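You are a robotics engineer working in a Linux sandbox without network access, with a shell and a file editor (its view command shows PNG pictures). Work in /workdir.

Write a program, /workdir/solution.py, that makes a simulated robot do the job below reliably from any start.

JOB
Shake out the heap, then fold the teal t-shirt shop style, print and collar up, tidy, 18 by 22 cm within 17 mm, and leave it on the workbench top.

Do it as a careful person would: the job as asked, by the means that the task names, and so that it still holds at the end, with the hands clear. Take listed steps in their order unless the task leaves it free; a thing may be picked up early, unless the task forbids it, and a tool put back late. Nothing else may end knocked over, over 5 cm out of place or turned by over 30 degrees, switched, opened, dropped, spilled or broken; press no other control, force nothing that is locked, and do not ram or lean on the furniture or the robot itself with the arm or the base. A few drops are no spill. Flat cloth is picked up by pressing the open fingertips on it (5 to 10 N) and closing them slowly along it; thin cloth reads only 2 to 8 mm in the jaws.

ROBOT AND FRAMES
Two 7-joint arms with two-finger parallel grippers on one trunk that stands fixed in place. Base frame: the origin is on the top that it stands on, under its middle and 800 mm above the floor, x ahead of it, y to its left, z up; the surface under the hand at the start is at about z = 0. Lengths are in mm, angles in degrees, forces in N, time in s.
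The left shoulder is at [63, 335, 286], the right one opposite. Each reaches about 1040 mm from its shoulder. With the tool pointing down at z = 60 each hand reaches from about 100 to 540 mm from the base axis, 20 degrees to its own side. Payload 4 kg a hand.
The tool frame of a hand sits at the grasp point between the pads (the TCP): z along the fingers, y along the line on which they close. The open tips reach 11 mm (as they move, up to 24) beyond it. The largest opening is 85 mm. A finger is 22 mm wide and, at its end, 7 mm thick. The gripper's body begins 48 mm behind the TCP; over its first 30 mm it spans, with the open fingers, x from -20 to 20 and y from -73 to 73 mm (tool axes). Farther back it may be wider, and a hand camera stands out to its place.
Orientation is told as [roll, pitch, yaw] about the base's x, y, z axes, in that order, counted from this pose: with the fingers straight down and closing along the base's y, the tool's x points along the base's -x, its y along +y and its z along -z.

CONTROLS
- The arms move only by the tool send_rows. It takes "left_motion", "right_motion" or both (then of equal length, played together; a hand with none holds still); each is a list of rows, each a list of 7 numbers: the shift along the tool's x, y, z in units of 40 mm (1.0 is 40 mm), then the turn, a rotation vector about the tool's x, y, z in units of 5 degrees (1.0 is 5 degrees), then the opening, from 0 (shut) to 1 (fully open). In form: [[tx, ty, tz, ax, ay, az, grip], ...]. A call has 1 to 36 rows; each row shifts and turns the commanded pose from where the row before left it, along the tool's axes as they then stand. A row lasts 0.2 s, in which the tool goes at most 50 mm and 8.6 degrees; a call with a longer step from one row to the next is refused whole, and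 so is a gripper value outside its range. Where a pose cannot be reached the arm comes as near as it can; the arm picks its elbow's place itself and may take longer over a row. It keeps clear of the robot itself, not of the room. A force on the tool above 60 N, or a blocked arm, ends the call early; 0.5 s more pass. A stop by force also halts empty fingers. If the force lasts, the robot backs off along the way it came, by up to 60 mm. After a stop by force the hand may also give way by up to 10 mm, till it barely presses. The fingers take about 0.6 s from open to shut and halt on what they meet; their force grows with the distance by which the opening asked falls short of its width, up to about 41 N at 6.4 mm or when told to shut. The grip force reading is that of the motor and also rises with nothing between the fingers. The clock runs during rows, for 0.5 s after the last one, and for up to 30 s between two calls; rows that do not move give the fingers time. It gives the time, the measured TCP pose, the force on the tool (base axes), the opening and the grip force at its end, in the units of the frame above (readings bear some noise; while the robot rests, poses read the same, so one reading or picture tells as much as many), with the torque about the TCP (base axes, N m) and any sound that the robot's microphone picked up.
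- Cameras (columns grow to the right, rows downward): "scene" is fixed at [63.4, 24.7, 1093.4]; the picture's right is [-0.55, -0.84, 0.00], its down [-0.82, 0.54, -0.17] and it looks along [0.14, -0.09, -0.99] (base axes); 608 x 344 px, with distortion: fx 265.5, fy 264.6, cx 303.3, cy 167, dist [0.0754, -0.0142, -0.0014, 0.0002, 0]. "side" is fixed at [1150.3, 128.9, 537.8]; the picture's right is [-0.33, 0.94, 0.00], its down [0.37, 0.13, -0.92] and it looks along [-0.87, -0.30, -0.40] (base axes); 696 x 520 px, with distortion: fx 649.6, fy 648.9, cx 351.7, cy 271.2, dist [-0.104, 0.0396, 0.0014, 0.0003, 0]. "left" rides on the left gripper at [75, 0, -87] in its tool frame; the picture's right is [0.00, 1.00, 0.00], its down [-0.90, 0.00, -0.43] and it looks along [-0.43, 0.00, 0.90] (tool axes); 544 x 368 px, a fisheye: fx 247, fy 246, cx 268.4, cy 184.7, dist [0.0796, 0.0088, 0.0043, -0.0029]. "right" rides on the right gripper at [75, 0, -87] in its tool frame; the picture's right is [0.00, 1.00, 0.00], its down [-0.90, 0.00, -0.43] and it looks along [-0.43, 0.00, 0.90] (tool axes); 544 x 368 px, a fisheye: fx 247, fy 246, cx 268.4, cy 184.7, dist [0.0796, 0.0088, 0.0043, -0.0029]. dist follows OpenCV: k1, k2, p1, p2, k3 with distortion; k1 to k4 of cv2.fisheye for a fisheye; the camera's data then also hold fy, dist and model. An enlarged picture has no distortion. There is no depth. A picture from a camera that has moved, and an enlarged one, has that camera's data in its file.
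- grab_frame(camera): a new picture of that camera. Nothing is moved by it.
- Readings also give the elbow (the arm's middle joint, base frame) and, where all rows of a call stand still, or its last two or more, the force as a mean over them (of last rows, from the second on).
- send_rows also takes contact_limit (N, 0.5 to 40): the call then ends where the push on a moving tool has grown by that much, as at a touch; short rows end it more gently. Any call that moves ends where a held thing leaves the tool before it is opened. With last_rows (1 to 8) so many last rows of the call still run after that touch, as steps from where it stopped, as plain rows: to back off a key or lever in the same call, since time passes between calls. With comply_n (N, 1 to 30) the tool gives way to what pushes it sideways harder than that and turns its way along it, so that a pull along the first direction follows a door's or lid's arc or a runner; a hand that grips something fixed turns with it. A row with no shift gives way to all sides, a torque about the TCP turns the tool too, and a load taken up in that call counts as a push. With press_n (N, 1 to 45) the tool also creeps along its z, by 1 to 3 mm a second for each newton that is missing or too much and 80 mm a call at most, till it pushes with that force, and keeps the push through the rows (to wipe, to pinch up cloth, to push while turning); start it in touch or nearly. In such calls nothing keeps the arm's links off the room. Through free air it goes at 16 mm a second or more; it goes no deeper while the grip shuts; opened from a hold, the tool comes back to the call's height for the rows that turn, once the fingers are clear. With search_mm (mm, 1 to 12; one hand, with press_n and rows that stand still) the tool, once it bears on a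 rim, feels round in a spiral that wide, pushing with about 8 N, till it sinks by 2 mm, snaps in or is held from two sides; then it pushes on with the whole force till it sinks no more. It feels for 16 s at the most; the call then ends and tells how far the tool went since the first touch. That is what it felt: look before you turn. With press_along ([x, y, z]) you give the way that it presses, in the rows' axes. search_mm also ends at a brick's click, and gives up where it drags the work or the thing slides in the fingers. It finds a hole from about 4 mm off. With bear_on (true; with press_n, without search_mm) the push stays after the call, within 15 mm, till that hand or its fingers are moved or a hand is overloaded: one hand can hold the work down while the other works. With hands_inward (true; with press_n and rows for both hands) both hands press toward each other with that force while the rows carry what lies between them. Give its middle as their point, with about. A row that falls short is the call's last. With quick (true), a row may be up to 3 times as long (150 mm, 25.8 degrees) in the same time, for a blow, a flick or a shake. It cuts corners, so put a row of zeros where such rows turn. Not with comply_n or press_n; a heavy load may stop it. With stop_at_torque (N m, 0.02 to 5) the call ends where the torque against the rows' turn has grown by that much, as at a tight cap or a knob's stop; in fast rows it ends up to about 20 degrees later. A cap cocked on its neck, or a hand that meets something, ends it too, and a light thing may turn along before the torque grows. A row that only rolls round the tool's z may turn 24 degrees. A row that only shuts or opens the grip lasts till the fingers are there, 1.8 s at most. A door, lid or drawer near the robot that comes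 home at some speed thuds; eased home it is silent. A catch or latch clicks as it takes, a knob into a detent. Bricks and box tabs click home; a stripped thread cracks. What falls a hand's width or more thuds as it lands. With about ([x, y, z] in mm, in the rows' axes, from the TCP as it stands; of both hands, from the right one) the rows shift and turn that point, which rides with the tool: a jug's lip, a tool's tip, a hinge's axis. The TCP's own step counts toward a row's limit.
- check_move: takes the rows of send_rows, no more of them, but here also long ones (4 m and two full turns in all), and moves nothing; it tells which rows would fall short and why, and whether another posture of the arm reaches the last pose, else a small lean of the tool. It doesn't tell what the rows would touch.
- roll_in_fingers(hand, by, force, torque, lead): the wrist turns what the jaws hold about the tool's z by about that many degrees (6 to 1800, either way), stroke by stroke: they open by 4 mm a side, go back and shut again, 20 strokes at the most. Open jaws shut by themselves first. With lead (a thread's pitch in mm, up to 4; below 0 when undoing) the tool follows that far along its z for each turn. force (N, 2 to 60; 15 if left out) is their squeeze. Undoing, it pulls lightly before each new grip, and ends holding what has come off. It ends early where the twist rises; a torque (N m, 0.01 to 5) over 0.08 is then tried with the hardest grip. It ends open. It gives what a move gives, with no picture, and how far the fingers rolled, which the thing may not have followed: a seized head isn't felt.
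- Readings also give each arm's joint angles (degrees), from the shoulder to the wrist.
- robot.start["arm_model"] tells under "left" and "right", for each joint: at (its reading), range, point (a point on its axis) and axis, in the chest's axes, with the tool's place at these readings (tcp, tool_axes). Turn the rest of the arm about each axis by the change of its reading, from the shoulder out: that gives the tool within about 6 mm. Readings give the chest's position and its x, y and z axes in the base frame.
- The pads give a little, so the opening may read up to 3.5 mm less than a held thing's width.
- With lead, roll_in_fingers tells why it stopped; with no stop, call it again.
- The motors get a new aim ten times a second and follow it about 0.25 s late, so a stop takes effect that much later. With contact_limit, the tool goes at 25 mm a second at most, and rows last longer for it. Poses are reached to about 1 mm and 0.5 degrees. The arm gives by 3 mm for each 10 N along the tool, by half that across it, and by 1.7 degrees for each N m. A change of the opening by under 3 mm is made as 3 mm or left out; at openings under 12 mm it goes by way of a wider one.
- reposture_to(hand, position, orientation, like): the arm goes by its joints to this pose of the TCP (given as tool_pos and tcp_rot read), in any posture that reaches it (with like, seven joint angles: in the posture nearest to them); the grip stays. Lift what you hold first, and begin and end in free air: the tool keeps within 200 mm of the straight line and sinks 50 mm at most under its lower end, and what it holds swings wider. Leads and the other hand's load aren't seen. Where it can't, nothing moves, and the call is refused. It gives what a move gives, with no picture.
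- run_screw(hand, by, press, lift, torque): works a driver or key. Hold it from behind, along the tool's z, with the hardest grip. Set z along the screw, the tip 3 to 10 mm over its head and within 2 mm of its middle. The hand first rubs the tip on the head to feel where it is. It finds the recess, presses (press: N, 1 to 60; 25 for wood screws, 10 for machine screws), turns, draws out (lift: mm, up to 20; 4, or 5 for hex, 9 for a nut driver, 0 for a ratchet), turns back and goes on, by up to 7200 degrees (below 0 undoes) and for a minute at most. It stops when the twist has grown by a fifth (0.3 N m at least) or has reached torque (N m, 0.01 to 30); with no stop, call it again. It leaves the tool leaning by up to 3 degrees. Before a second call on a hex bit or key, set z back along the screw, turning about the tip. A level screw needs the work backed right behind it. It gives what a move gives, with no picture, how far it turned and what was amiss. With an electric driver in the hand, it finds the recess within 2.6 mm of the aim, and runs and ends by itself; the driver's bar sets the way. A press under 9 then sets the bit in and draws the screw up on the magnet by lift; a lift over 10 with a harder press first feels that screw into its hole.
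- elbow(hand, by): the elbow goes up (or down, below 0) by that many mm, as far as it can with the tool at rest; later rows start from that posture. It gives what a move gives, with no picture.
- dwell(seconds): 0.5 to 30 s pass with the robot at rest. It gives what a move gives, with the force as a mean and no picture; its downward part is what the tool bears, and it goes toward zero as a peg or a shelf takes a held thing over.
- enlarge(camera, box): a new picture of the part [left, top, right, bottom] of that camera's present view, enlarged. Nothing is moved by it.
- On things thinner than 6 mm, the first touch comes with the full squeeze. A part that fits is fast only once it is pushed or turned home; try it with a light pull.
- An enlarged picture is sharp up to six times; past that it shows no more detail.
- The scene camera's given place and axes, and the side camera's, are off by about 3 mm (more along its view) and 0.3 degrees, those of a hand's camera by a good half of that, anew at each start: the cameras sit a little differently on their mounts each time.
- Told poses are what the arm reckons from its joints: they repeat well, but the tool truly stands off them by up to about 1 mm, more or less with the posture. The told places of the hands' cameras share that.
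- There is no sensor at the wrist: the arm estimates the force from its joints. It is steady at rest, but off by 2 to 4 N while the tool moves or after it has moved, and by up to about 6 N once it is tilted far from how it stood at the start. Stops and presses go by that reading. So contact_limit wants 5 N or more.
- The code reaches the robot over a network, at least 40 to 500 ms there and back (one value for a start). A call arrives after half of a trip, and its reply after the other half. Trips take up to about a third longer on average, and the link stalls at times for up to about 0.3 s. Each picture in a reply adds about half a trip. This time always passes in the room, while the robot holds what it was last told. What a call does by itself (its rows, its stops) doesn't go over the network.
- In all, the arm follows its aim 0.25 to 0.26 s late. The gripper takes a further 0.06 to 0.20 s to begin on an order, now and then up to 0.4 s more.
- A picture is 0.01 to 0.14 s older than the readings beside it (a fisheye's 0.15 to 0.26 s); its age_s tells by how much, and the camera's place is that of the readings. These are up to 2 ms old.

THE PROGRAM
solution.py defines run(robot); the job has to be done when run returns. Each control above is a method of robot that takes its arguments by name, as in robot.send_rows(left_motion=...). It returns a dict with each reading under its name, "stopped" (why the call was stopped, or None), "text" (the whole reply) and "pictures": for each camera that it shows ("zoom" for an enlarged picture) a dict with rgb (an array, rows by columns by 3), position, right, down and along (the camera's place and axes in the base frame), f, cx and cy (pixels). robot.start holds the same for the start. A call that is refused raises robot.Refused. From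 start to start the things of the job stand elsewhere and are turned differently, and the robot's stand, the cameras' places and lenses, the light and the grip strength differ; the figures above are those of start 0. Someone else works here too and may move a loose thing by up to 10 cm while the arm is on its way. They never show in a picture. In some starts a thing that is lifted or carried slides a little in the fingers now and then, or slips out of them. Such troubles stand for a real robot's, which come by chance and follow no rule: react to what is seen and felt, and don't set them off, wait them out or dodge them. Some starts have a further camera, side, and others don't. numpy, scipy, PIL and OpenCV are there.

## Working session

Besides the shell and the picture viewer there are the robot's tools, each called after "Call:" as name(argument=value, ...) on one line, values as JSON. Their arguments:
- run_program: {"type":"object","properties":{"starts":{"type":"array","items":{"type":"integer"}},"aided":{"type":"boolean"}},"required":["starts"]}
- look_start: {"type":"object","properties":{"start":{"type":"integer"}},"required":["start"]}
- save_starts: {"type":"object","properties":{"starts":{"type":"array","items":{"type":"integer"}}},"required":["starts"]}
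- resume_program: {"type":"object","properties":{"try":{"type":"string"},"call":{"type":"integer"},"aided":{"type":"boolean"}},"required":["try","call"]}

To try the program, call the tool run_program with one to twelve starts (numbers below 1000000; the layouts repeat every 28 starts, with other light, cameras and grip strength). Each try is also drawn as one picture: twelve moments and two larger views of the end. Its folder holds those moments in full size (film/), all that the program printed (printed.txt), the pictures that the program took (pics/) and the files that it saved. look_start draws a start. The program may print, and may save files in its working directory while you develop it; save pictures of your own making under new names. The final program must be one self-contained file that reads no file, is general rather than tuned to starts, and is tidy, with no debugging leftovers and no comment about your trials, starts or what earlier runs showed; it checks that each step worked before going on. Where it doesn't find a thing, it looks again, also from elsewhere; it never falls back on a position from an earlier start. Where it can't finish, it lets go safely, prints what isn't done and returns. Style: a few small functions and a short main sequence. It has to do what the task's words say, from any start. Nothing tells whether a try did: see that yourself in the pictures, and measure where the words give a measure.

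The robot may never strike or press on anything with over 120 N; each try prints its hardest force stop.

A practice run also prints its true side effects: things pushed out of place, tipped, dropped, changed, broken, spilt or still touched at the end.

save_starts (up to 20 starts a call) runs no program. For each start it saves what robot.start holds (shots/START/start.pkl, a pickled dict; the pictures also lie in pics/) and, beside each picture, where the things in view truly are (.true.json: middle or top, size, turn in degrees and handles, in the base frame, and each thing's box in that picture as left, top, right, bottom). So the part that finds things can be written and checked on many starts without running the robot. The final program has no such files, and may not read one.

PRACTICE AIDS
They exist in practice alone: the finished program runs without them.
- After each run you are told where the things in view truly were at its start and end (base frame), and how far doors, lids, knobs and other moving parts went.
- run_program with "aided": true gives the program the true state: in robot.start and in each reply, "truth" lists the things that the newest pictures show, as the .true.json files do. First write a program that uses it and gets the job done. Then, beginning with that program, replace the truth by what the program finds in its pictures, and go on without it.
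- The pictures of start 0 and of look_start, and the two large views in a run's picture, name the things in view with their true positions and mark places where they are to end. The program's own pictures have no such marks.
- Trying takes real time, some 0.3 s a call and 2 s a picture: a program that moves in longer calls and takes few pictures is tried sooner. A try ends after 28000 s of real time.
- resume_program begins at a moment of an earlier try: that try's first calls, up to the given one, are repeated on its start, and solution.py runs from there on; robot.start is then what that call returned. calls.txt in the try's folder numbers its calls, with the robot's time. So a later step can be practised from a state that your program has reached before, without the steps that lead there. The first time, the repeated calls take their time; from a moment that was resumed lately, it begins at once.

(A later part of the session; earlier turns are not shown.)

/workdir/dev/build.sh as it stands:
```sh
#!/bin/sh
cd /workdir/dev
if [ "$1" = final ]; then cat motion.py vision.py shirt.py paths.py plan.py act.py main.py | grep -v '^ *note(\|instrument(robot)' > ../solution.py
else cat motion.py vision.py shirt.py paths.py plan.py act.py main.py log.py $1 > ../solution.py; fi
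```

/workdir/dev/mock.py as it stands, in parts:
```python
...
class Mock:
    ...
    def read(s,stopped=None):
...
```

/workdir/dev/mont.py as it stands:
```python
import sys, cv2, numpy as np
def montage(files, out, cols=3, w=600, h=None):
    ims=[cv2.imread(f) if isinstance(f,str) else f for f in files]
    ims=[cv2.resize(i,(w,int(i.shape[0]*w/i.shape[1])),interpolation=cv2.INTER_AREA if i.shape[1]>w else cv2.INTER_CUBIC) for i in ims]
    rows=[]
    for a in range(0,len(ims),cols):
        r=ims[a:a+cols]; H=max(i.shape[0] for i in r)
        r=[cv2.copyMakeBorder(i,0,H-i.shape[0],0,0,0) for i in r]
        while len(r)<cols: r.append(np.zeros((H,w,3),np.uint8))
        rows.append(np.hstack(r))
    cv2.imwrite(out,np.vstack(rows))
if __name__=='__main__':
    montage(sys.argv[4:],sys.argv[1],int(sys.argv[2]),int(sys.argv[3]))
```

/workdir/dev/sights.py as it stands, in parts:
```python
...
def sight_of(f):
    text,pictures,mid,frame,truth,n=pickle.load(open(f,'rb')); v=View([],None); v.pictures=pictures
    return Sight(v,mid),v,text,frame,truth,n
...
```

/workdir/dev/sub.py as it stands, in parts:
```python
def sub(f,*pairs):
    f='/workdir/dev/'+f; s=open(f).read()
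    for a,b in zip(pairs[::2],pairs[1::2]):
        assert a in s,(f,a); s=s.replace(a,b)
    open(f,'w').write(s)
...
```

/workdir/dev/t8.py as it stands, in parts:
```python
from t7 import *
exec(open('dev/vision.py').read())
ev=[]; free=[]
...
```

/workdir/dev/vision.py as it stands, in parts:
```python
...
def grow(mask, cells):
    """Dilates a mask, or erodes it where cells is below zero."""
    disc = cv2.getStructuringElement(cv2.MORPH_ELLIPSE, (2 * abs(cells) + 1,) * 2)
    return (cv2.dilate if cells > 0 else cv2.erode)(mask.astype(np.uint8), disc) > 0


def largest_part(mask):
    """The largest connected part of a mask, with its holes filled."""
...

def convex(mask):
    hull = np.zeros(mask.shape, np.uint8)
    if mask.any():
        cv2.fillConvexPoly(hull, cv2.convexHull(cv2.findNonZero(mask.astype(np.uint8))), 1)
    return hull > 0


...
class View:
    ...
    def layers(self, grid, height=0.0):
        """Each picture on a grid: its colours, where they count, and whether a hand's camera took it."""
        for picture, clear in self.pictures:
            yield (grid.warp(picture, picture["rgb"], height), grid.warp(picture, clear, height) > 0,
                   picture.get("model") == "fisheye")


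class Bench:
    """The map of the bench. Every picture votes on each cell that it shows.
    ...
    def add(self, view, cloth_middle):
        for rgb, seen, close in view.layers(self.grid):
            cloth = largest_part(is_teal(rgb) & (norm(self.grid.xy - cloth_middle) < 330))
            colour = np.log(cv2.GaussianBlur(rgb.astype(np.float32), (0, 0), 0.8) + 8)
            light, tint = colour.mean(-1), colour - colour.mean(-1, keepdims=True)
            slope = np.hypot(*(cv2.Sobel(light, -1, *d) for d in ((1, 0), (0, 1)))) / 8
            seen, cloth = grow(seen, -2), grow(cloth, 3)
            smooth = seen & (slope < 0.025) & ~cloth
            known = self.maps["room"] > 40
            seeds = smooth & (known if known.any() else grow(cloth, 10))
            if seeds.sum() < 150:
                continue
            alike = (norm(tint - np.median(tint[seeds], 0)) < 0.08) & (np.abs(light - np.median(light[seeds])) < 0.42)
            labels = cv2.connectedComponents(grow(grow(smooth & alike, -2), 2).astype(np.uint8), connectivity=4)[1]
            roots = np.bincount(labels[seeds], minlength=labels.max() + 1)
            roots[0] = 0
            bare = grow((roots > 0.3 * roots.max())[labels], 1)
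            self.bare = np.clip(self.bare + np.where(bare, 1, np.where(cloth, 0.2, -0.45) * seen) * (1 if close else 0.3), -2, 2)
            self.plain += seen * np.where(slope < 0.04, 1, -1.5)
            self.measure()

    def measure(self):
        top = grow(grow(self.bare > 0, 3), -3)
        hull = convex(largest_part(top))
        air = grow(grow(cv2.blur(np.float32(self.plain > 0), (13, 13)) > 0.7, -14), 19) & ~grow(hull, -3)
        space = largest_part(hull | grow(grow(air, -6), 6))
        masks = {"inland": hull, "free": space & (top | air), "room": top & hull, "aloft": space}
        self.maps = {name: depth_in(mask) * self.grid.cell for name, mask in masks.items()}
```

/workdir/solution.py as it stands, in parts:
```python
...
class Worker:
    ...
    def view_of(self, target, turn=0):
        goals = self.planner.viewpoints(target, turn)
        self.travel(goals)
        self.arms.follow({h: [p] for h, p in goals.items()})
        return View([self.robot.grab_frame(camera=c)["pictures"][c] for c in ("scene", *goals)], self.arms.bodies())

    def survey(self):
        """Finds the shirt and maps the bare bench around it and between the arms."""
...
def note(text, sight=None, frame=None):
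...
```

```bash
cd /workdir; cat dev/log.py dev/mock.py dev/x4.py dev/x7.py dev/t18.py dev/t24.py dev/sights.py dev/close.py dev/sub.py
```

```text
import pickle, time
LOG = None
class Logged:
    def __init__(s, robot):
        s.r = robot; s.start = robot.start; s.Refused = robot.Refused; s.t0 = time.time(); s.n = 0; s.k = 0; s.truth = None; s.t = 0
        s.f = open('log.pkl', 'wb'); pickle.dump(('start', {}, dict(robot.start)), s.f); s.txt = open('log.txt', 'w')
    def say(s, *a): print(*a, file=s.txt, flush=True)
    def __getattr__(s, name):
        def call(**kw):
            try:
                r = getattr(s.r, name)(**kw)
            except s.Refused as e:
                s.say('REFUSED', name, kw.get('hand'), np.round(kw.get('position', 0)), e); raise
            s.n += 1; s.t = r.get('time_s') or s.t
            pickle.dump((name, kw, dict(r)), s.f); s.f.flush()
            line = f"#{s.n} {name} t={r.get('time_s')} real={time.time()-s.t0:.0f} " + ' '.join(f'{k}={len(v) if "motion" in k else np.round(v).astype(int).tolist() if isinstance(v, list) else v}' for k, v in kw.items() if k != 'orientation')
            if r.get('stopped'): line += f" STOP={r['stopped'][:100]}"
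            for h in ('left', 'right'):
                if h + '_tool_pos' in r and (h + '_motion' in kw or kw.get('hand') == h):
                    line += f"\n     {h[0]} p={r[h+'_tool_pos']} r={[round(x) for x in r[h+'_tcp_rot']]} F={r[h+'_force']} w={r[h+'_gripper_width']} g={r[h+'_grip_force']} q={[round(x) for x in r[h+'_joint angles']]}"
            extra = [l for l in r.get('text', '').split('\n') if not l.startswith(('left_', 'right_', 'chest', 'time_s', 'stopped in')) and 'joints allow' not in l]
            if extra and name not in ('grab_frame', 'enlarge'): line += '\n     ' + ' | '.join(extra)[:300]
            for t in r.get('truth', []):
                if 'shirt' in t['name']: s.truth = t
            s.say(line)
            return r
        return call
def note(text, sight=None, frame=None):
    if LOG is None: return
    LOG.say(f'NOTE #{LOG.n} t={LOG.t}', text)
    if sight is not None:
        LOG.k += 1
        if LOG.truth:
            t = LOG.truth; c = np.array(t['corners'])[:, :2]
            LOG.say(f"TRUTH open={t.get('lies_open')} top={t['top_z']} size={norm(c - np.roll(c, 1, 0)).round()[:2]}", {k: v for k, v in t.items() if k not in ('name', 'box', 'corners', 'lies_open', 'top_z')})
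        pickle.dump((text, sight.view.pictures, sight.grid.origin + 510, frame, LOG.truth, LOG.n), open(f'sight{LOG.k:02d}.pkl', 'wb'))
def snap(worker, hand, rad=90):
    p = LOG.start['pictures'].get('side') or SIDE_CAM.setdefault('p', None) or SIDE_CAM.__setitem__('p', LOG.grab_frame(camera='side')['pictures']['side']) or SIDE_CAM['p']
    P = worker.arms.now(hand)[:3] - UP * (rad - 90); (u, v), r = project(p, P), p['f'] * rad / ((P - p['position']) @ p['along']); H, W = p['rgb'].shape[:2]
    if r < u < W - r and r < v < H - r:
        LOG.enlarge(camera='side', box=[float(x) for x in (max(0, u - 1.3 * r), v - r, min(W, u + 1.3 * r), v + r)])
SIDE_CAM = {}
def instrument(robot):
    global LOG
    LOG = Logged(robot)
    init = Sight.__init__
    def keep(s, view, middle): init(s, view, middle); s.view = view
    Sight.__init__ = keep
    def logged(cls, name):
        f = getattr(cls, name)
        def g(*a, **k):
            t = time.process_time(); r = f(*a, **k); LOG.say('PLAN', name, str(r).replace('\n', ' ')[:60], f'{time.process_time() - t:.1f}s'); return r
        setattr(cls, name, g)
    np.set_printoptions(precision=0, suppress=True)
    for n in ('strip', 'fold_places'): logged(Planner, n)
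    if 'variant' in globals(): variant(robot)
    return LOG
IDS = {0: (549, -244), 1: (169, -573), 2: (123, -67), 3: (582, -325), 4: (496, -242), 5: (586, -296), 6: (77, 850), 7: (511, -254), 8: (39, 843), 9: (47, 808), 10: (481, -174), 11: (519, -224), 12: (614, -310), 13: (580, -326), 14: (164, -96), 15: (419, -230), 16: (368, 545), 17: (46, 836), 18: (528, -258), 19: (513, -303), 20: (586, -309), 21: (52, 805), 22: (488, -166), 23: (423, -245), 24: (408, -227), 25: (64, 812), 26: (531, -237), 27: (441, -222)}
def start_id(robot):
    c = [t for t in robot.start['truth'] if 'shirt' in t['name']][0]['centre'][:2]
    return min(IDS, key=lambda s: norm(np.subtract(IDS[s], c)))
from tools import *
import time
src=open('solution.py').read(); exec(src)
def bench_frame(s):
    T=[t for f in glob.glob(f'/workdir/shots/{s}/pics/*.true.json') for t in json.load(open(f))['things']]
    b=[t for t in T if t['name']=='workbench top'][0]; sh=[t for t in T if 'shirt' in t['name']][0]
    o=np.array(b['top'][:2]); U=toward(b['yaw'])
    if (np.array(sh['centre'][:2])-o)@U>0: U=-U
    return o,U,across(U),sh
class Mock:
    class Refused(Exception): pass
    def __init__(s,n):
        s.start=pickle.load(open(f'/workdir/shots/{n}/start.pkl','rb')); s.o,s.U,s.V,sh=bench_frame(n)
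        s.a=Arms(s); s.st={h:list(s.a.tool(h)) for h in HANDS}; s.w={h:85. for h in HANDS}; s.t=0; s.j7={h:s.start[h+'_joint angles'][6] for h in HANDS}
        s.cloth=np.array(sh['centre'][:2])+np.array([r*toward(a) for a,r in zip(range(0,360,40),(90,95,100,90,125,90,100,95,110))]); s.print=None
        s.tex=np.full((500,1000,3),70,np.uint8); R=lambda u0,v0,u1,v1,c:cv2.rectangle(s.tex,s.px(u0,v0),s.px(u1,v1),c,-1)
        R(-980,-362,980,220,(200,190,170))
        R(-1000,222,1000,480,(150,150,150))
        for v in range(222,480,24): R(-1000,v,1000,v+10,(40,40,40))
        for b in ((-745,-65,-660,10),(-770,90,-685,160),(-980,-90,-800,220),(45,90,160,230),(525,15,980,170),(550,-90,980,-35)): R(*b,(60,60,120))
        for p,r in ((s.a.shoulder['left'],50),(s.a.shoulder['right'],50),(np.zeros(2),55)): cv2.circle(s.tex,s.q(p),int(r/2),(120,120,130),-1)
        s.trace=[]; s.worst=0; s.start['truth']=[sh]
    def px(s,u,v): return (int(u/2+500),int(250-v/2))
    def q(s,p): d=np.asarray(p)[:2]-s.o; return s.px(d@s.U,d@s.V)
    def read(s,stopped=None):
        r={'time_s':round(s.t,1),'stopped':stopped,'text':''}
        for h,(p,A) in s.st.items():
            tip=p+TIP*A[:,2]; lean=unit(A[:2,2])*between(A[:,2],-UP); L,st=arm_links(s.a.shoulder[h],tip,lean); e=L[2]
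            up=Rotation.from_rotvec([-lean[1],lean[0],0],degrees=True).as_matrix()@A
            j=s.a.wrist_sign[h]*(s.a.bearing(h,p)+180-heading(-up[:,0])); s.j7[h]+=wrap(j-s.j7[h])
            if st>15 or abs(s.j7[h])>172: s.say.add(f'{h[0]} strain {st:.0f} j7 {s.j7[h]:.0f} z {tip[2]:.0f}')
            r.update({h+'_tool_pos':p.round(1).tolist(),h+'_tcp_rot':Rotation.from_matrix(A@DOWN).as_euler('xyz',degrees=True).tolist(),h+'_gripper_width':max(s.w[h],3),h+'_grip_force':0,h+'_force':[0,0,0],h+'_elbow':e.tolist(),h+'_joint angles':[0]*6+[s.j7[h]]})
        return r
    say=set()
    def clash(s):
        L=[]; C=[]
        for h,(p,A) in s.st.items():
            tip=p+TIP*A[:,2]; l,st=arm_links(s.a.shoulder[h],tip,unit(A[:2,2])*between(A[:,2],-UP)); L.append(l); C.append(np.array([p+A@[0,0,-87],p+A@[80,0,-87]])); s.low['strain']=max(s.low.get('strain',0),st); lean=unit(A[:2,2])*between(A[:,2],-UP); lo,hi=s.a.yaw_range(h,l,lean); yaw=heading(-(Rotation.from_rotvec([-lean[1],lean[0],0],degrees=True).as_matrix()@A)[:,0]); s.low['j7']=max(s.low.get('j7',0),abs(wrap(yaw-(lo+hi)/2))+150-(hi-lo)/2)
        for k,v in (('arm',apart(*L)),('mast',min(apart(l,MAST) for l in L)),('cam',min(apart(C[0],L[1]),apart(C[1],L[0]),apart(*C))),('post',min(apart(c,q) for c in C for q in (MAST,*[np.array([at(x,0),x]) for x in s.a.shoulder.values()])))): s.low[k]=min(s.low.get(k,999),v)
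    low={}
    def send_rows(s,contact_limit=None,quick=False,press_n=None,**k):
        n=len(next(iter(k.values()))); assert n<=36; s.t+=0.7
        for i in range(n):
            s.t+=0.2
            for key,rows in k.items():
                h=key.split('_')[0]; r=np.array(rows[i]); p,A=s.st[h]; f=3 if quick else 1
                assert norm(r[:3])*40<=50*f and norm(r[3:6])*5<=8.6*f and 0<=r[6]<=1,(r,i,n)
                s.st[h]=[p+A@r[:3]*40,A@Rotation.from_rotvec(r[3:6]*5,degrees=True).as_matrix()]; s.w[h]=r[6]*85
                tip=s.st[h][0]+TIP*s.st[h][1][:,2]
                if s.w[h]<5 or press_n: s.trace.append((h,tip))
                if key==list(k)[-1]: s.clash()
                if contact_limit and (tip[2]<0 or (tip[2]>100 and i>3)): return s.read('touch')
        return s.read()
    def reposture_to(s,hand,position,orientation,like):
        s.st[hand]=[np.array(position),Rotation.from_euler('xyz',orientation,degrees=True).as_matrix()@DOWN]; s.j7[hand]=like[6]; s.t+=2; return s.read()
    def elbow(s,**k): return s.read()
    def picture(s): 
        t=s.tex.copy(); cv2.fillPoly(t,[np.array([s.q(p) for p in s.cloth])],(30,100,100))
        if s.print is not None: cv2.circle(t,s.q(s.print),30,(220,220,200),-1)
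        return t
    def enlarge(s,**k): return {}
    def grab_frame(s,camera):
        p=dict(s.start['pictures'][camera]); H,W=p['rgb'].shape[:2]
        if camera in HANDS:
            t,A=s.st[camera]; p.update(position=t+A@[75,0,-87],right=A@[0,1,0],down=A@unit([-.9,0,-.43]),along=A@unit([-.43,0,.9]))
        v,u=np.mgrid[:H,:W]; x,y=(u-p['cx'])/p['f'],(v-p['cy'])/p['f']; r=np.hypot(x,y)+1e-9
        if camera in HANDS:
            th=np.linspace(0,1.5,200); k=np.tan(np.interp(r,th*np.polyval([*p['dist'][::-1],1],th**2),th))/r; x,y=x*k,y*k
        else: p['dist']=[0]*5
        d=x[...,None]*p['right']+y[...,None]*p['down']+p['along']; P=np.array(p['position'])+d*((4-p['position'][2])/np.minimum(d[...,2],-1e-3))[...,None]
        D=P[...,:2]-s.o; p['rgb']=cv2.remap(s.picture(),(D@s.U/2+500).astype('f4'),(250-D@s.V/2).astype('f4'),cv2.INTER_LINEAR)
        return {'pictures':{camera:p}}
ims=[]; rng=np.random.default_rng(int(os.environ.get('SEED',0))); os.makedirs('/tmp/mock',exist_ok=True); os.chdir('/tmp/mock')
def shot(M,text):
    im=M.picture()[...,::-1].copy()
    for h,p in M.trace: cv2.circle(im,M.q(p),2+int(p[2]/80),(0,0,255) if h=='left' else (255,0,0),1)
    M.trace=[]; im=im[110:460,120:820].copy(); cv2.putText(im,text,(5,35),0,1.2,(0,255,255),3); ims.append(im)
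    print(' ',text,sorted(M.say)[:2],{k:round(float(v)) for k,v in M.low.items()}); M.say.clear(); M.low.clear()
for n in map(int,sys.argv[1:]):
    exec(src); M=Mock(n); last={}
    def hook(cls,name,after,before=None):
        f=getattr(cls,name)
        def g(*a,**k):
            if before: before(*a[1:],**k)
            r=f(*a,**k); after(r,*a[1:],**k); return r
        setattr(cls,name,g)
    hook(Planner,'strip',lambda r,*a:last.update(strip=r[1]))
    def tip(r,*a): M.print=None; M.cloth=place(last['strip'],[(0,12),(-25,-20),(-70,-250),(-70,-380),(0,-445),(70,-380),(70,-250),(25,-20)]); shot(M,f'{n} tip')
    hook(Worker,'shake_out',tip)
    def laid(r,spots,paths,frame,stretch=False,**k):
        grips=paths[:,-1,:2]; was=M.print is not None; M.print=None
        if stretch:
            P=np.clip(RIM,-999,[999,-100])+(0,120); M.cloth=place(frame,P)
            if int(os.environ.get('UP',0)): M.print=place(frame,np.array([[0.,-78]]))[0]
        else:
            e=rng.uniform(-4,4); frame=np.append(place(frame,[(-7.5*e+rng.uniform(-6,6),rng.uniform(-6,8))])[0],frame[2]+e)
            M.cloth=place(frame,OUTLINE); last['lo'],last['hi']=np.array([-999.,-999]),np.array([999.,999]); last['frame']=frame
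        shot(M,'lay')
    hook(Worker,'lay',laid)
    def folded(r,paths):
        last['frame'][:2]+=paths[0][1,:2]-paths[0][0,:2]
        s,e=within(last['frame'],paths[0][[1,-1],:2])
        if abs(s[0]-e[0])>50: last['hi' if s[0]>0 else 'lo'][0]=(s[0]+e[0]-np.sign(s[0])*9)/2; M.cloth=place(last['frame'],np.clip(RIM,last['lo'],last['hi'])); shot(M,'side')
        else:
            shot(M,'top'); M.cloth=place(last['frame'],np.clip(RIM,last['lo'],[last['hi'][0],-200])); M.print=place(last['frame'],[(0,-280)])[0]
    hook(Worker,'fold',folded)
    t0=time.time(); k=len(ims); run(M); print(f'\n{n}: sim {M.t:.0f} cpu {time.time()-t0:.0f}')
    if os.environ.get('V'): print(''.join(l[:170].rstrip()+'\n' for l in open('log.txt') if l.startswith(('NOTE','PLAN')) and 'body' not in l and (os.environ['V']=='2' or ' grip ' not in l)))
    ims=ims[:k+10]; ims+=[np.zeros_like(ims[0])]*(-len(ims)%5)
montage(ims,'/workdir/v/a.png',5,340)
def variant(robot):
    for k in ('PULL',):
        if k in os.environ: globals()[k] = int(os.environ[k])
def variant(robot):
    global DIP, LAY_LEAN, FOLD_LEAN, PULL, DEADLINE, STRICT, ATTEMPTS
    s = start_id(robot)
    DEADLINE, STRICT, ATTEMPTS = 330, 0, 1
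    DIP, LAY_LEAN, FOLD_LEAN, PULL = {
        0: (0, 0, 0, 0), 3: (190, 0, 25, 0), 5: (190, 0, 40, 0), 12: (0, 25, 25, 16),
        4: (190, 0, 0, 16), 7: (0, 0, 40, 16), 10: (190, 25, 25, 0), 11: (0, 25, 0, 0),
        2: (190, 0, 25, 16), 16: (150, 0, 40, 0), 6: (0, 0, 25, 0), 9: (0, 0, 25, 0)}[s]
    print('variant', s, DIP, LAY_LEAN, FOLD_LEAN, PULL)
    hem_lean, LAY_LEAN = LAY_LEAN, 0
    by_hem, shake, count = Worker.lay_by_hem, Worker.shake, []
    def lay_by_hem(w, *a):
        global DIP, SLEEVES, LAY_LEAN
        LAY_LEAN = hem_lean
        r = by_hem(w, *a)
        LAY_LEAN = 0
        if r:
            count.append(1); DIP = 190 - DIP if DIP != 150 else 0
            if len(count) > 1: SLEEVES = 140
        return r
    def shaken(w, hands, *a):
        shake(w, hands, *a)
        if len(hands) == 2 and 'side' in robot.start['pictures']: w.robot.grab_frame(camera='side')
    Worker.lay_by_hem, Worker.shake = lay_by_hem, shaken
# study: best fold frames per stand with square pinches, and the hem lay's costs
import sys; starts=list(map(int,sys.argv[1:])); sys.argv=sys.argv[:1]
exec(open('dev/mock.py').read().split("ims=[];")[0].replace("open('solution.py').read()","''.join(open(f'/workdir/dev/{n}.py').read() for n in ('motion','vision','shirt','paths','plan','act'))+'\\ndef note(*a): pass'"))
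os.makedirs('/tmp/mock',exist_ok=True); os.chdir('/tmp/mock')
ims=[]
for n in starts:
    M=Mock(n); W=Worker(M); W.survey(); W.bench.add(W.view_of(np.array([300.,0])),W.cloth); P=W.planner
    t0=time.time(); F,C=P.fold_places(); print(n,f'{time.time()-t0:.0f}s')
    la,lb=(P.lay(F,laying(HEM_GRIPS[::s],COVER)) for s in (-1,1)); cr=P.cramped(place(F,FLAT))
    seen=[]
    for i in np.argsort(C+np.minimum(la,lb)):
        if all(abs(wrap(F[i,2]-a))>20 for a in seen) and len(seen)<3:
            f=F[i]; c,side,pull=min((P.folding(f,plain_side_fold(s,p)).min()+P.finishing(f,s,p),s,p) for s,p in PULLS); g=np.append(place(f,[(side*pull,0)])[0],f[2])
            seen.append(F[i,2]); print('  ',F[i].round(),f'C {C[i]:.0f} cr {cr[i]:.0f} pull {side*pull} s {P.folding(f,plain_side_fold(side,pull)).min():.0f} {P.folding(g,plain_side_fold(-side)).min():.0f} top {P.folding(g,PLAIN_TOP_FOLD).min():.0f} lay L {la[i]:.0f} R {lb[i]:.0f}')
            if len(seen)<3:
                M.cloth=place(F[i],OUTLINE); im=M.picture(); cv2.polylines(im,[np.array([M.q(p) for p in place(g,BAND)])],True,(255,255,0),2); im=im[110:460,120:820,::-1].copy(); cv2.putText(im,str(n),(5,35),0,1.2,(0,255,255),3); ims.append(im)
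montage(ims,'/workdir/v/a.png',4,420)
from sights import *
ims=[]
for run in sys.argv[1:]:
    B=Bench(); L=load(run); fs=sorted(glob.glob(f'runs/{run}/sight*.pkl'))[:3]; tot=np.zeros(B.votes.shape); cnt=tot.copy(); col=np.zeros(tot.shape+(3,))
    for f in fs:
        s,v,text,frame,truth,n=sight_of(f); B.add(v,s.middle)
        for rgb,seen,close in v.layers(B.grid):
            light=np.log(cv2.GaussianBlur(rgb.astype(np.float32),(0,0),0.8)+8).mean(-1); slope=np.hypot(*(cv2.Sobel(light,-1,*d) for d in ((1,0),(0,1))))/8
            seen=grow(seen,-2); tot+=seen*(slope>0.04); cnt+=seen; col+=seen[...,None]*rgb
    a=(col/(cnt[...,None]+1e-6))[...,::-1].astype(np.uint8); b=np.dstack([(255*tot/(cnt+1e-6))]*3).astype(np.uint8); b[cnt==0]=(80,0,0); b[np.abs(B.inland)<5]=(0,0,255)
    ims+=[np.ascontiguousarray(np.rot90(x[::-1])[60:290,20:380]) for x in (a,b)]
montage(ims,'v/a.png',4,430)
from tools import *
exec(''.join(open(f'dev/{n}.py').read() for n in ('motion','vision','shirt')))
def sight_of(f):
    text,pictures,mid,frame,truth,n=pickle.load(open(f,'rb')); v=View([],None); v.pictures=pictures
    return Sight(v,mid),v,text,frame,truth,n
def draw(f,half=330,overlay=True):
    s,v,text,frame,truth,n=sight_of(f)
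    g=Grid(s.middle,2*half,2*half/400); acc=np.zeros((g.count,g.count,3)); w=np.zeros((g.count,g.count,1))
    for (rgb,clear,_),(p,_) in zip(v.layers(g,4),v.pictures):
        k=clear[...,None]*(1 if p.get('model')=='fisheye' else .01); acc+=k*rgb; w+=k
    im=(acc/(w+1e-9)).astype(np.uint8)[...,::-1].copy()
    if overlay and frame is not None and not text.startswith('rect'):
        pts=along(OUTLINE,12); m=np.abs(s.depth_at(place(frame,pts)))<8
        for q,k in zip(g.cells(place(frame,pts)),m): cv2.circle(im,tuple(q.astype(int)),1,(0,255,0) if k else (0,0,255),-1)
    im=np.ascontiguousarray(np.rot90(im[::-1]))
    words=text.split()
    t=(f"{words[3]} f{words[7]}" if words[0]=='area' else text[5:17])+(f" o{truth.get('lies_open')} z{truth['top_z']:.0f}" if truth else '')
    cv2.putText(im,f"{f.split('start')[1].split('/')[0]} #{n} {t}",(4,22),0,0.7,(0,255,255),2)
    return im
if __name__=='__main__':
    cols=int(sys.argv[1]); ims=[]
    for run in sys.argv[2:]:
        run,_,sel=run.partition(':'); fs=sorted(glob.glob(f'runs/{run}/sight*.pkl'))
        if sel: fs=eval(f'fs[{sel}]')
        row=[draw(f) for f in fs]; ims+=row+[np.zeros_like(row[0])]*(-len(row)%cols)
    montage(ims,'v/a.png',cols,1700//cols)
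from sights import *
# args: cols half run:index[:camidx] ... shirt-frame aligned raw view from one hand camera
cols,half=int(sys.argv[1]),float(sys.argv[2]); ims=[]
for a in sys.argv[3:]:
    run,i,*rest=a.split(':'); f=sorted(glob.glob(f'runs/{run}/sight*.pkl'))[int(i)]
    s,v,text,frame,truth,n=sight_of(f); cy=float(rest[0]) if rest else -200; asp=float(rest[1]) if len(rest)>1 else 1
    x,y=np.meshgrid(np.arange(-half,half,1.),np.arange(cy+half*asp,cy-half*asp,-1.)); P=at(place(frame,np.stack([x,y],-1).reshape(-1,2)).reshape(x.shape+(2,)),4)
    im=np.zeros(x.shape+(3,),np.uint8); order=sorted(v.pictures,key=lambda pc:(pc[0].get('model')=='fisheye',cv2.remap(pc[1],project(pc[0],P).astype('f4'),None,0).sum()))
    for p,c in order:
        m=project(p,P).astype('f4'); k=cv2.remap(c,m,None,0)>0; im[k]=cv2.remap(p['rgb'],m,None,cv2.INTER_CUBIC)[k]
    im=np.clip(im[...,::-1]*(125/np.median(im[...,1][is_teal(im)])),0,255).astype(np.uint8).copy()
    for q in along(OUTLINE,14): cv2.circle(im,(int(q[0]+half),int(cy+half*asp-q[1])),1,(0,0,255),-1)
    for k,q in enumerate(truth['own_corners'] if truth else []):
        w=within(frame,np.array(q)[None])[0]; c=(int(w[0]+half),int(cy+half*asp-w[1])); cv2.circle(im,c,4,(255,0,255),-1); cv2.putText(im,f'{k}:{q[2]:.0f}',(c[0]+5,c[1]),0,0.5,(255,0,255),1)
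    cv2.putText(im,f"{run[9:]} #{n}",(4,22),0,0.7,(0,255,255),2); ims.append(im)
montage(ims,'v/a.png',cols,min(1700//cols,int(2*half)))
def sub(f,*pairs):
    f='/workdir/dev/'+f; s=open(f).read()
    for a,b in zip(pairs[::2],pairs[1::2]):
        assert a in s,(f,a); s=s.replace(a,b)
    open(f,'w').write(s)
def cut(f,a,b,new):
    f='/workdir/dev/'+f; s=open(f).read(); i=s.index(a); j=s.index(b,i) if b else len(s); open(f,'w').write(s[:i]+new+s[j:])
```

```bash
cd /workdir; cat dev/tools.py; cat > dev/t24.py <<'E'
# bench maps on real looks: RUN[:count] ...
from sights import *
def show(B,col):
    b=np.zeros(col.shape,np.uint8); b[B.maps['aloft']>0]=(90,40,0); b[B.maps['free']>0]=(200,120,0); b[B.maps['room']>0]=(255,255,255); b[np.abs(B.maps['inland'])<5]=(0,0,255)
    return [np.ascontiguousarray(np.rot90(x[::-1])[60:290,20:380]) for x in (col,b)]
if __name__=='__main__':
  ims=[]
  for run in sys.argv[1:]:
    run,_,k=run.partition(':')
    B=Bench(); fs=sorted(glob.glob(f'runs/{run}/sight*.pkl'))[:int(k or 3)]; cnt=np.zeros(B.bare.shape); col=np.zeros(cnt.shape+(3,))
    for f in fs:
        s,v,text,frame,truth,n=sight_of(f); B.add(v,s.middle)
        for rgb,seen,close in v.layers(B.grid):
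            seen=grow(seen,-2); cnt+=seen; col+=seen[...,None]*rgb
    ims+=show(B,(col/(cnt[...,None]+1e-6))[...,::-1].astype(np.uint8))
  montage(ims,'v/a.png',4,430)
E
rm -f v/a.png; python3 dev/t24.py 011_start0:1 011_start0:3 011_start4:1 011_start4:3 011_start2:3 011_start16:3 011_start6:3 011_start9:3
```

```text
import pickle, sys, glob, json, os
sys.path.insert(0,'/workdir/dev')
from mont import montage
import numpy as np, cv2
np.set_printoptions(precision=1, suppress=True, linewidth=170)
def load(run):
    out=[]
    with open(f'/workdir/runs/{run}/log.pkl','rb') as f:
        while True:
            try: out.append(pickle.load(f))
            except EOFError: return out
def pics(run, kind=None):
    return [(i,c,p,r) for i,(n,k,r) in enumerate(load(run)) for c,p in r.get('pictures',{}).items() if kind in (None,c)]
```

View /workdir/v/a.png

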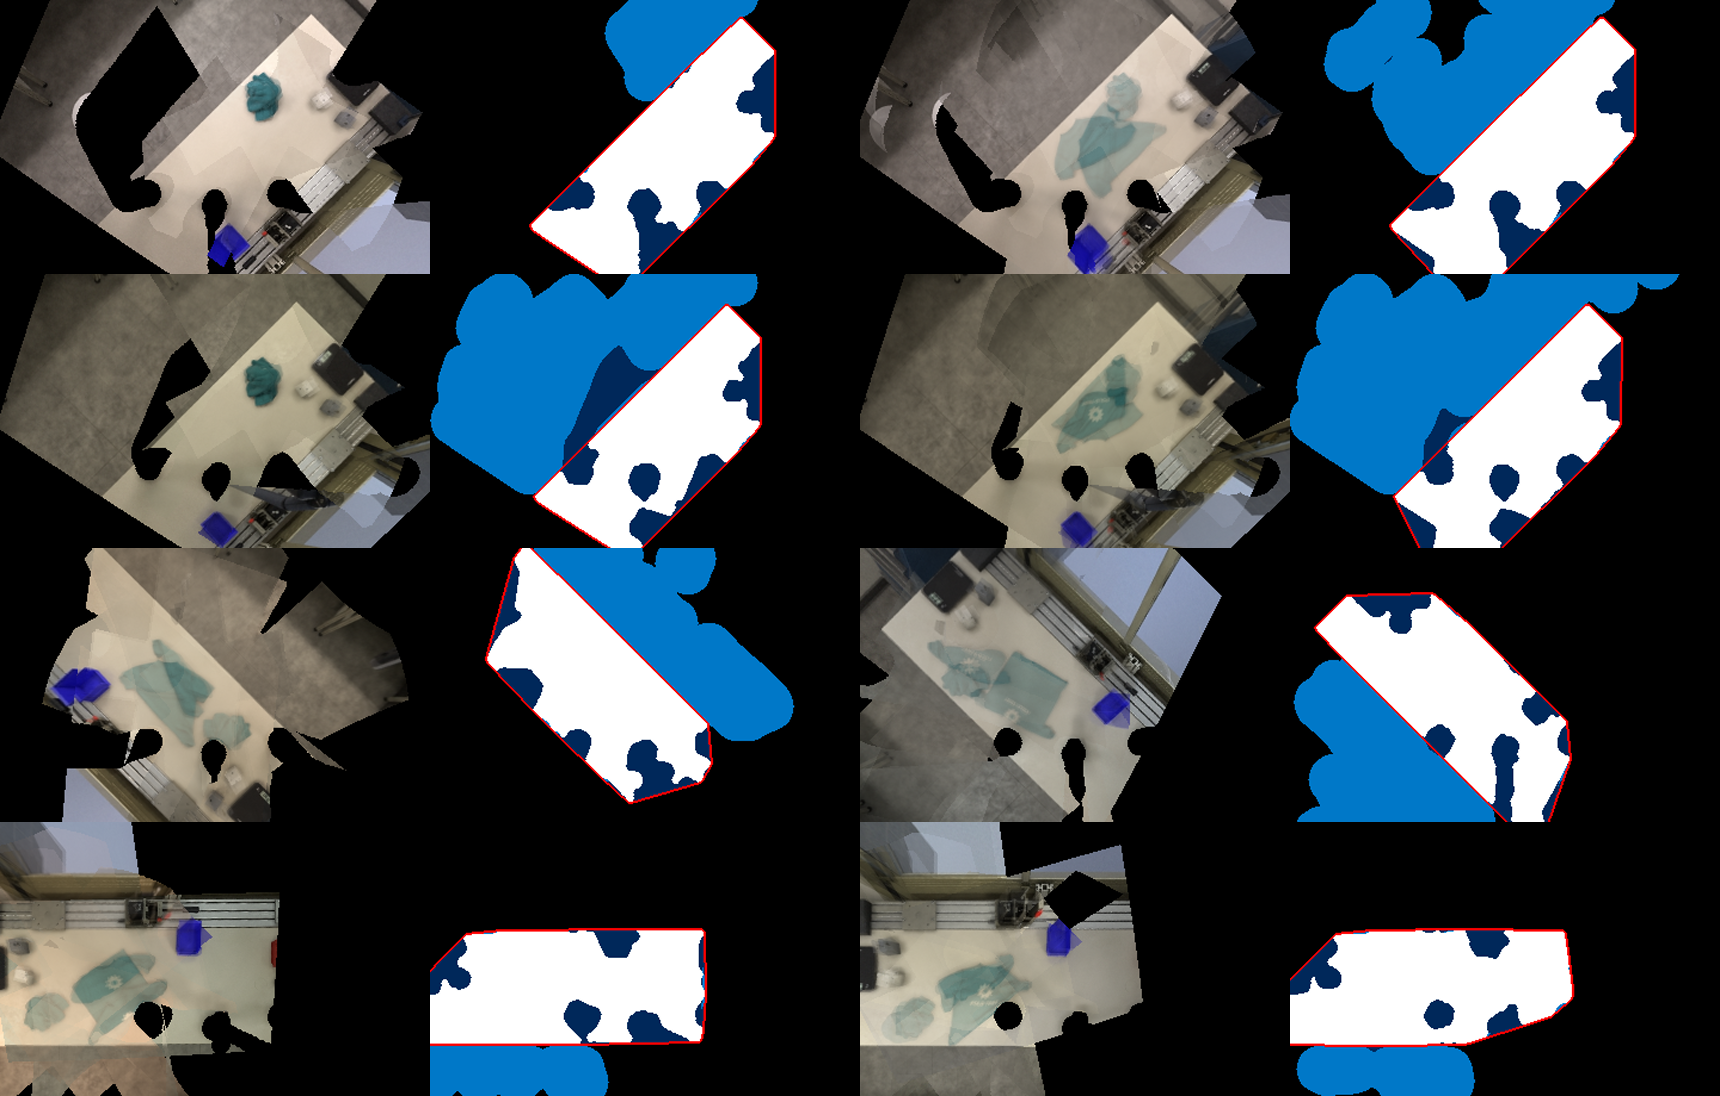

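```bash
cd /workdir; cat > dev/t25.py <<'E'
import sys; starts=list(map(int,sys.argv[1:])); sys.argv=sys.argv[:1]
exec(open('dev/mock.py').read().split("ims=[];")[0].replace("open('solution.py').read()","''.join(open(f'/workdir/dev/{n}.py').read() for n in ('motion','vision','shirt','paths','plan','act'))+'\\ndef note(*a): pass'"))
os.makedirs('/tmp/mock',exist_ok=True); os.chdir('/tmp/mock')
ims=[]
for n in starts:
    M=Mock(n); W=Worker(M); W.survey(); W.bench.add(W.view_of(np.array([300.,0])),W.cloth); B=W.bench
    b=np.zeros(B.bare.shape+(3,),np.uint8); b[B.maps['aloft']>0]=(90,40,0); b[B.maps['free']>0]=(200,120,0); b[B.maps['room']>0]=(255,255,255); b[np.abs(B.maps['inland'])<5]=(0,0,255)
    ims.append(np.ascontiguousarray(np.rot90(b[::-1])))
    print(n, [ (k, float(v.min()), float(v.max())) for k,v in B.maps.items()], W.cloth)
montage(ims,'/workdir/v/a.png',4,420)
E
rm -f v/a.png; python3 dev/t25.py 0 4 16 2
```

```text
0 [('inland', -1480.1788330078125, 287.3814392089844), ('free', -1969.418701171875, 410.81396484375), ('room', -1483.7974853515625, 248.81396484375), ('aloft', -1969.418701171875, 413.3815612792969)] [ 546.4 -246.1]
4 [('inland', -1480.1788330078125, 287.3814392089844), ('free', -1860.144287109375, 460.8046875), ('room', -1483.7974853515625, 229.48374938964844), ('aloft', -1860.144287109375, 460.8046875)] [ 492.7 -243.8]
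16 [('inland', -1480.1788330078125, 295.7814636230469), ('free', -2189.39453125, 512.8885498046875), ('room', -1480.1788330078125, 275.3628234863281), ('aloft', -2189.39453125, 512.8885498046875)] [366.6 545.1]
2 [('inland', -1488.578857421875, 282.6000671386719), ('free', -1488.578857421875, 252.544189453125), ('room', -1488.578857421875, 252.544189453125), ('aloft', -1488.578857421875, 282.6000671386719)] [121.5 -68.9]
```

View /workdir/v/a.png

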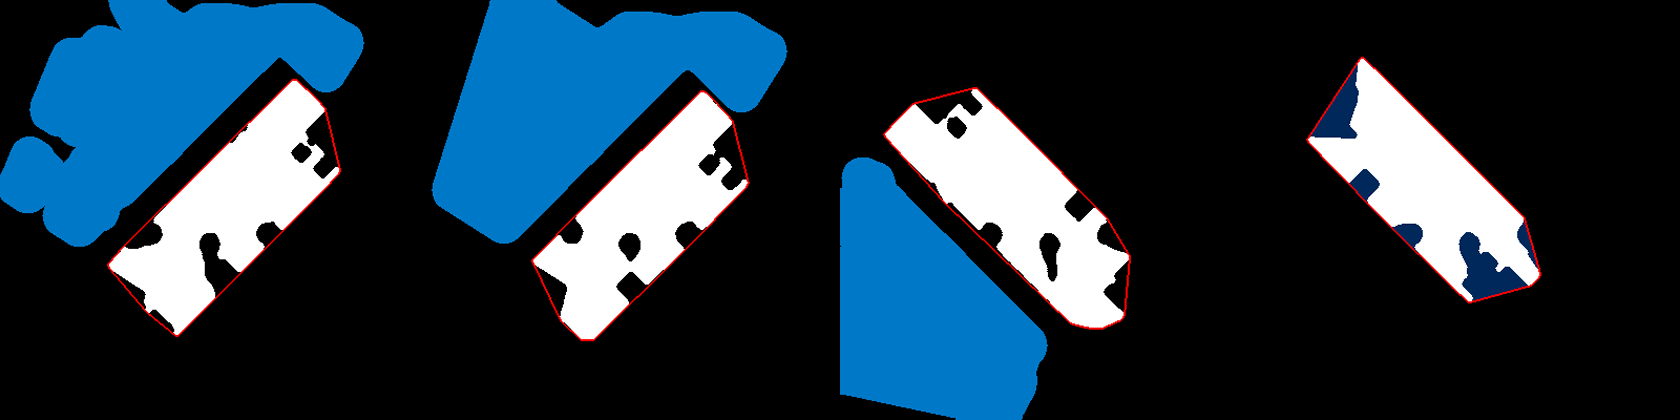

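```bash
cd /workdir; cat > /tmp/e.py <<'E'
import sys; sys.path.insert(0,'/workdir/dev')
from sub import *
sub('vision.py','''def convex(mask):''','''def rooted(mask, seeds):
    """The connected parts of a mask that hold many of some seeds."""
    labels = cv2.connectedComponents(mask.astype(np.uint8), connectivity=4)[1]
    roots = np.bincount(labels[seeds & mask], minlength=labels.max() + 1)
    return (roots > 0.3 * roots.max())[labels]


def convex(mask):''',
'''            labels = cv2.connectedComponents(grow(grow(smooth & alike, -2), 2).astype(np.uint8), connectivity=4)[1]
            roots = np.bincount(labels[seeds], minlength=labels.max() + 1)
            roots[0] = 0
            bare = grow((roots > 0.3 * roots.max())[labels], 1)
''','''            bare = grow(rooted(grow(grow(smooth & alike, -2), 2), seeds), 1)
''',
'''space = largest_part(hull | grow(grow(air, -6), 6))''','''space = largest_part(rooted(hull | grow(grow(air, -6), 6), hull))''')
sub('mock.py',"cv2.INTER_LINEAR)\n        return","cv2.INTER_LINEAR,borderValue=(70,70,70))\n        return")
E
python3 /tmp/e.py; rm -f v/a.png; (python3 dev/t18.py 0 4 2 16 6 9 17 1)
```

```text
0 23s
   [224.   0.  22.] C 126 cr 38 pull 0 s 32 24 top 32 lay L 109 R 38
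   [ 464. -336. -135.] C 271 cr 2 pull 0 s 13 109 top 146 lay L 50 R 140
   [320. -48.   0.] C 201 cr 0 pull 0 s 50 99 top 52 lay L 179 R 406
4 23s
   [176.   0.  30.] C 178 cr 2 pull 0 s 1 57 top 111 lay L 111 R 89
   [ 464. -312. -135.] C 328 cr 39 pull 0 s 22 94 top 172 lay L 31 R 140
   [104.   0.  52.] C 443 cr 41 pull 90 s 253 0 top 104 lay L 151 R 1469
2 25s
   [440. 312. -45.] C 125 cr 2 pull 90 s 30 26 top 40 lay L 49 R 157
   [176.   0. 150.] C 85 cr 2 pull -90 s 20 0 top 36 lay L 111 R 89
   [296.  24. 172.] C 91 cr 0 pull 0 s 25 2 top 64 lay L 233 R 163
16 27s
   [272.  48. 165.] C 172 cr 0 pull 0 s 58 75 top 39 lay L 113 R 75
   [ 416.   96. -172.] C 122 cr 0 pull 0 s 51 25 top 47 lay L 266 R 203
   [464. 336. -45.] C 329 cr 0 pull 0 s 190 13 top 126 lay L 48 R 150
6 26s
   [344. 192.  -8.] C 1058 cr 216 pull -90 s 256 348 top 184 lay L 1419 R 170
   [ 296. -192. -165.] C 985 cr 65 pull 0 s 298 492 top 130 lay L 2046 R 312
   [272. -48. 158.] C 1181 cr 272 pull 90 s 140 643 top 39 lay L 597 R 513
9 20s
   [248. 288.   0.] C 854 cr 148 pull 0 s 501 125 top 71 lay L 5754 R 199
   [ 368. -192. -165.] C 872 cr 215 pull 90 s 223 323 top 84 lay L 1486 R 371
   [ 224. -120.  150.] C 1310 cr 227 pull 90 s 155 574 top 257 lay L 739 R 495
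17 14s
   [ 344. -168. -158.] C 1300 cr 243 pull 90 s 459 405 top 132 lay L 1657 R 529
   [224. 288.  15.] C 2262 cr 204 pull -90 s 542 633 top 791 lay L 6387 R 369
   [224. -24. 158.] C 2391 cr 288 pull 90 s 368 1283 top 274 lay L 612 R 533
1 21s
   [ 248. -240. -180.] C 2204 cr 451 pull 90 s 765 686 top 224 lay L 5377 R 497
   [152. -24. 158.] C 4500 cr 415 pull 0 s 673 2798 top 277 lay L 664 R 1789
   [  32. -192.  135.] C 17085 cr 450 pull -90 s 1096 12023 top 2879 lay L 1145 R 6620
```

View /workdir/v/a.png

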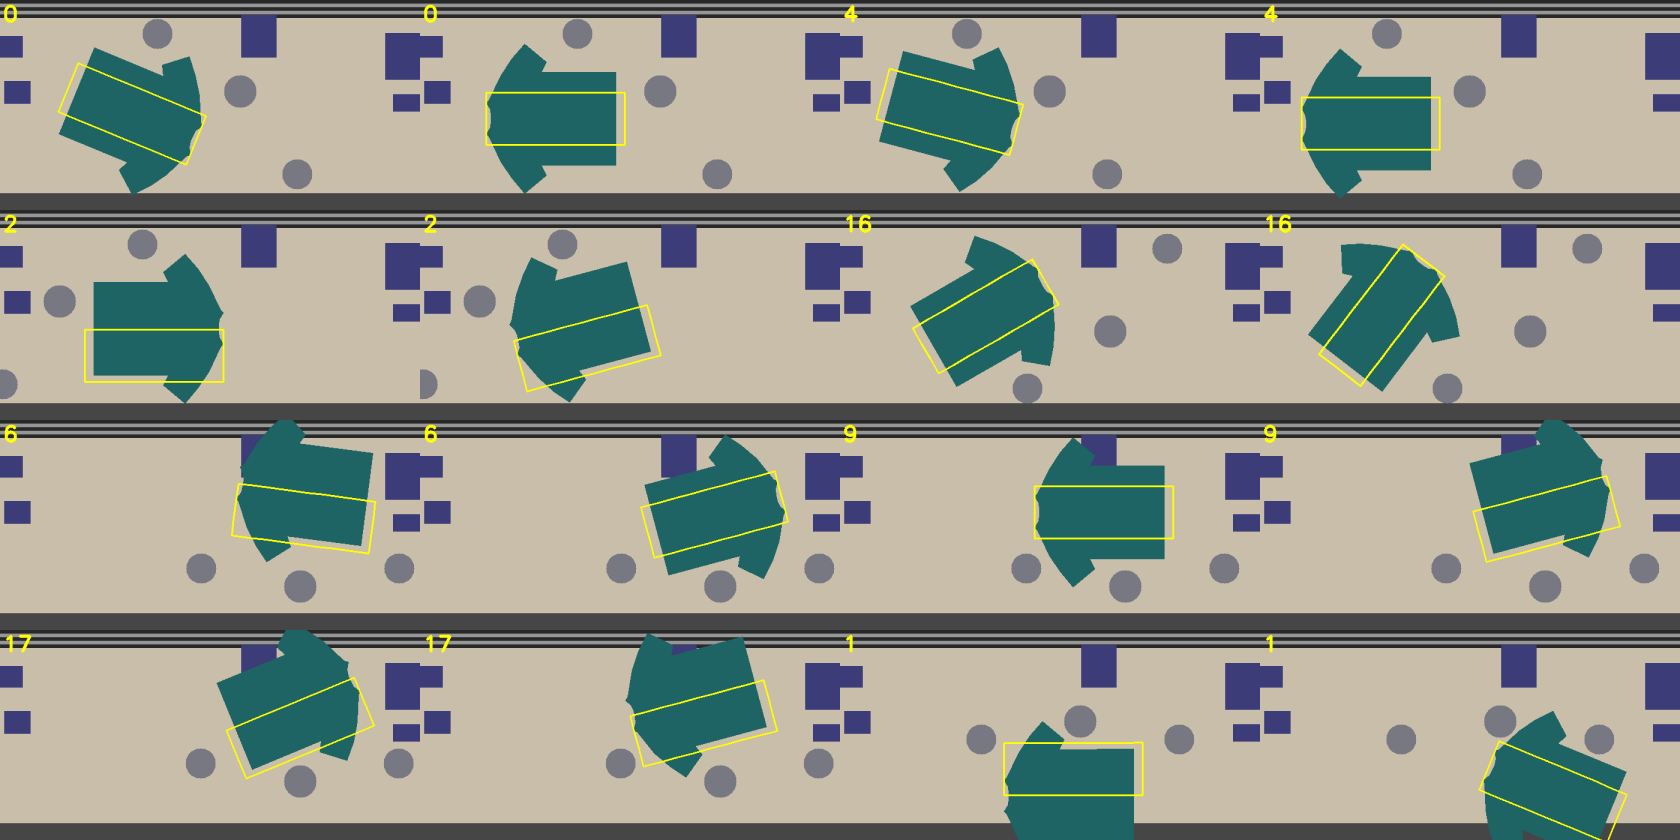

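```bash
cd /workdir; dev/build.sh x4.py; rm -f v/a.png; V=1 python3 dev/mock.py 0 4 2 16 2>&1 | cut -c1-190
```

```text
Traceback (most recent call last):
  File "/workdir/dev/mock.py", line 107, in <module>
    t0=time.time(); k=len(ims); run(M); print(f'\n{n}: sim {M.t:.0f} cpu {time.time()-t0:.0f}')
                                ~~~^^^
  File "<string>", line 1297, in run
  File "<string>", line 1223, in flatten
  File "<string>", line 1209, in open_further
  File "/workdir/dev/mock.py", line 85, in g
    r=f(*a,**k); after(r,*a[1:],**k); return r
  File "<string>", line 1069, in shake_out
  File "<string>", line 1361, in g
  File "/workdir/dev/mock.py", line 85, in g
    r=f(*a,**k); after(r,*a[1:],**k); return r
  File "<string>", line 840, in strip
  File "<string>", line 803, in places
  File "<string>", line 837, in cost
  File "<string>", line 771, in paths
  File "<string>", line 753, in leaning
  File "<string>", line 738, in square_yaw
  File "<string>", line 738, in <genexpr>
IndexError: index 1 is out of bounds for axis 1 with size 1
```

View /workdir/v/a.png

```text
The path /workdir/v/a.png does not exist. Please provide a valid path.
```

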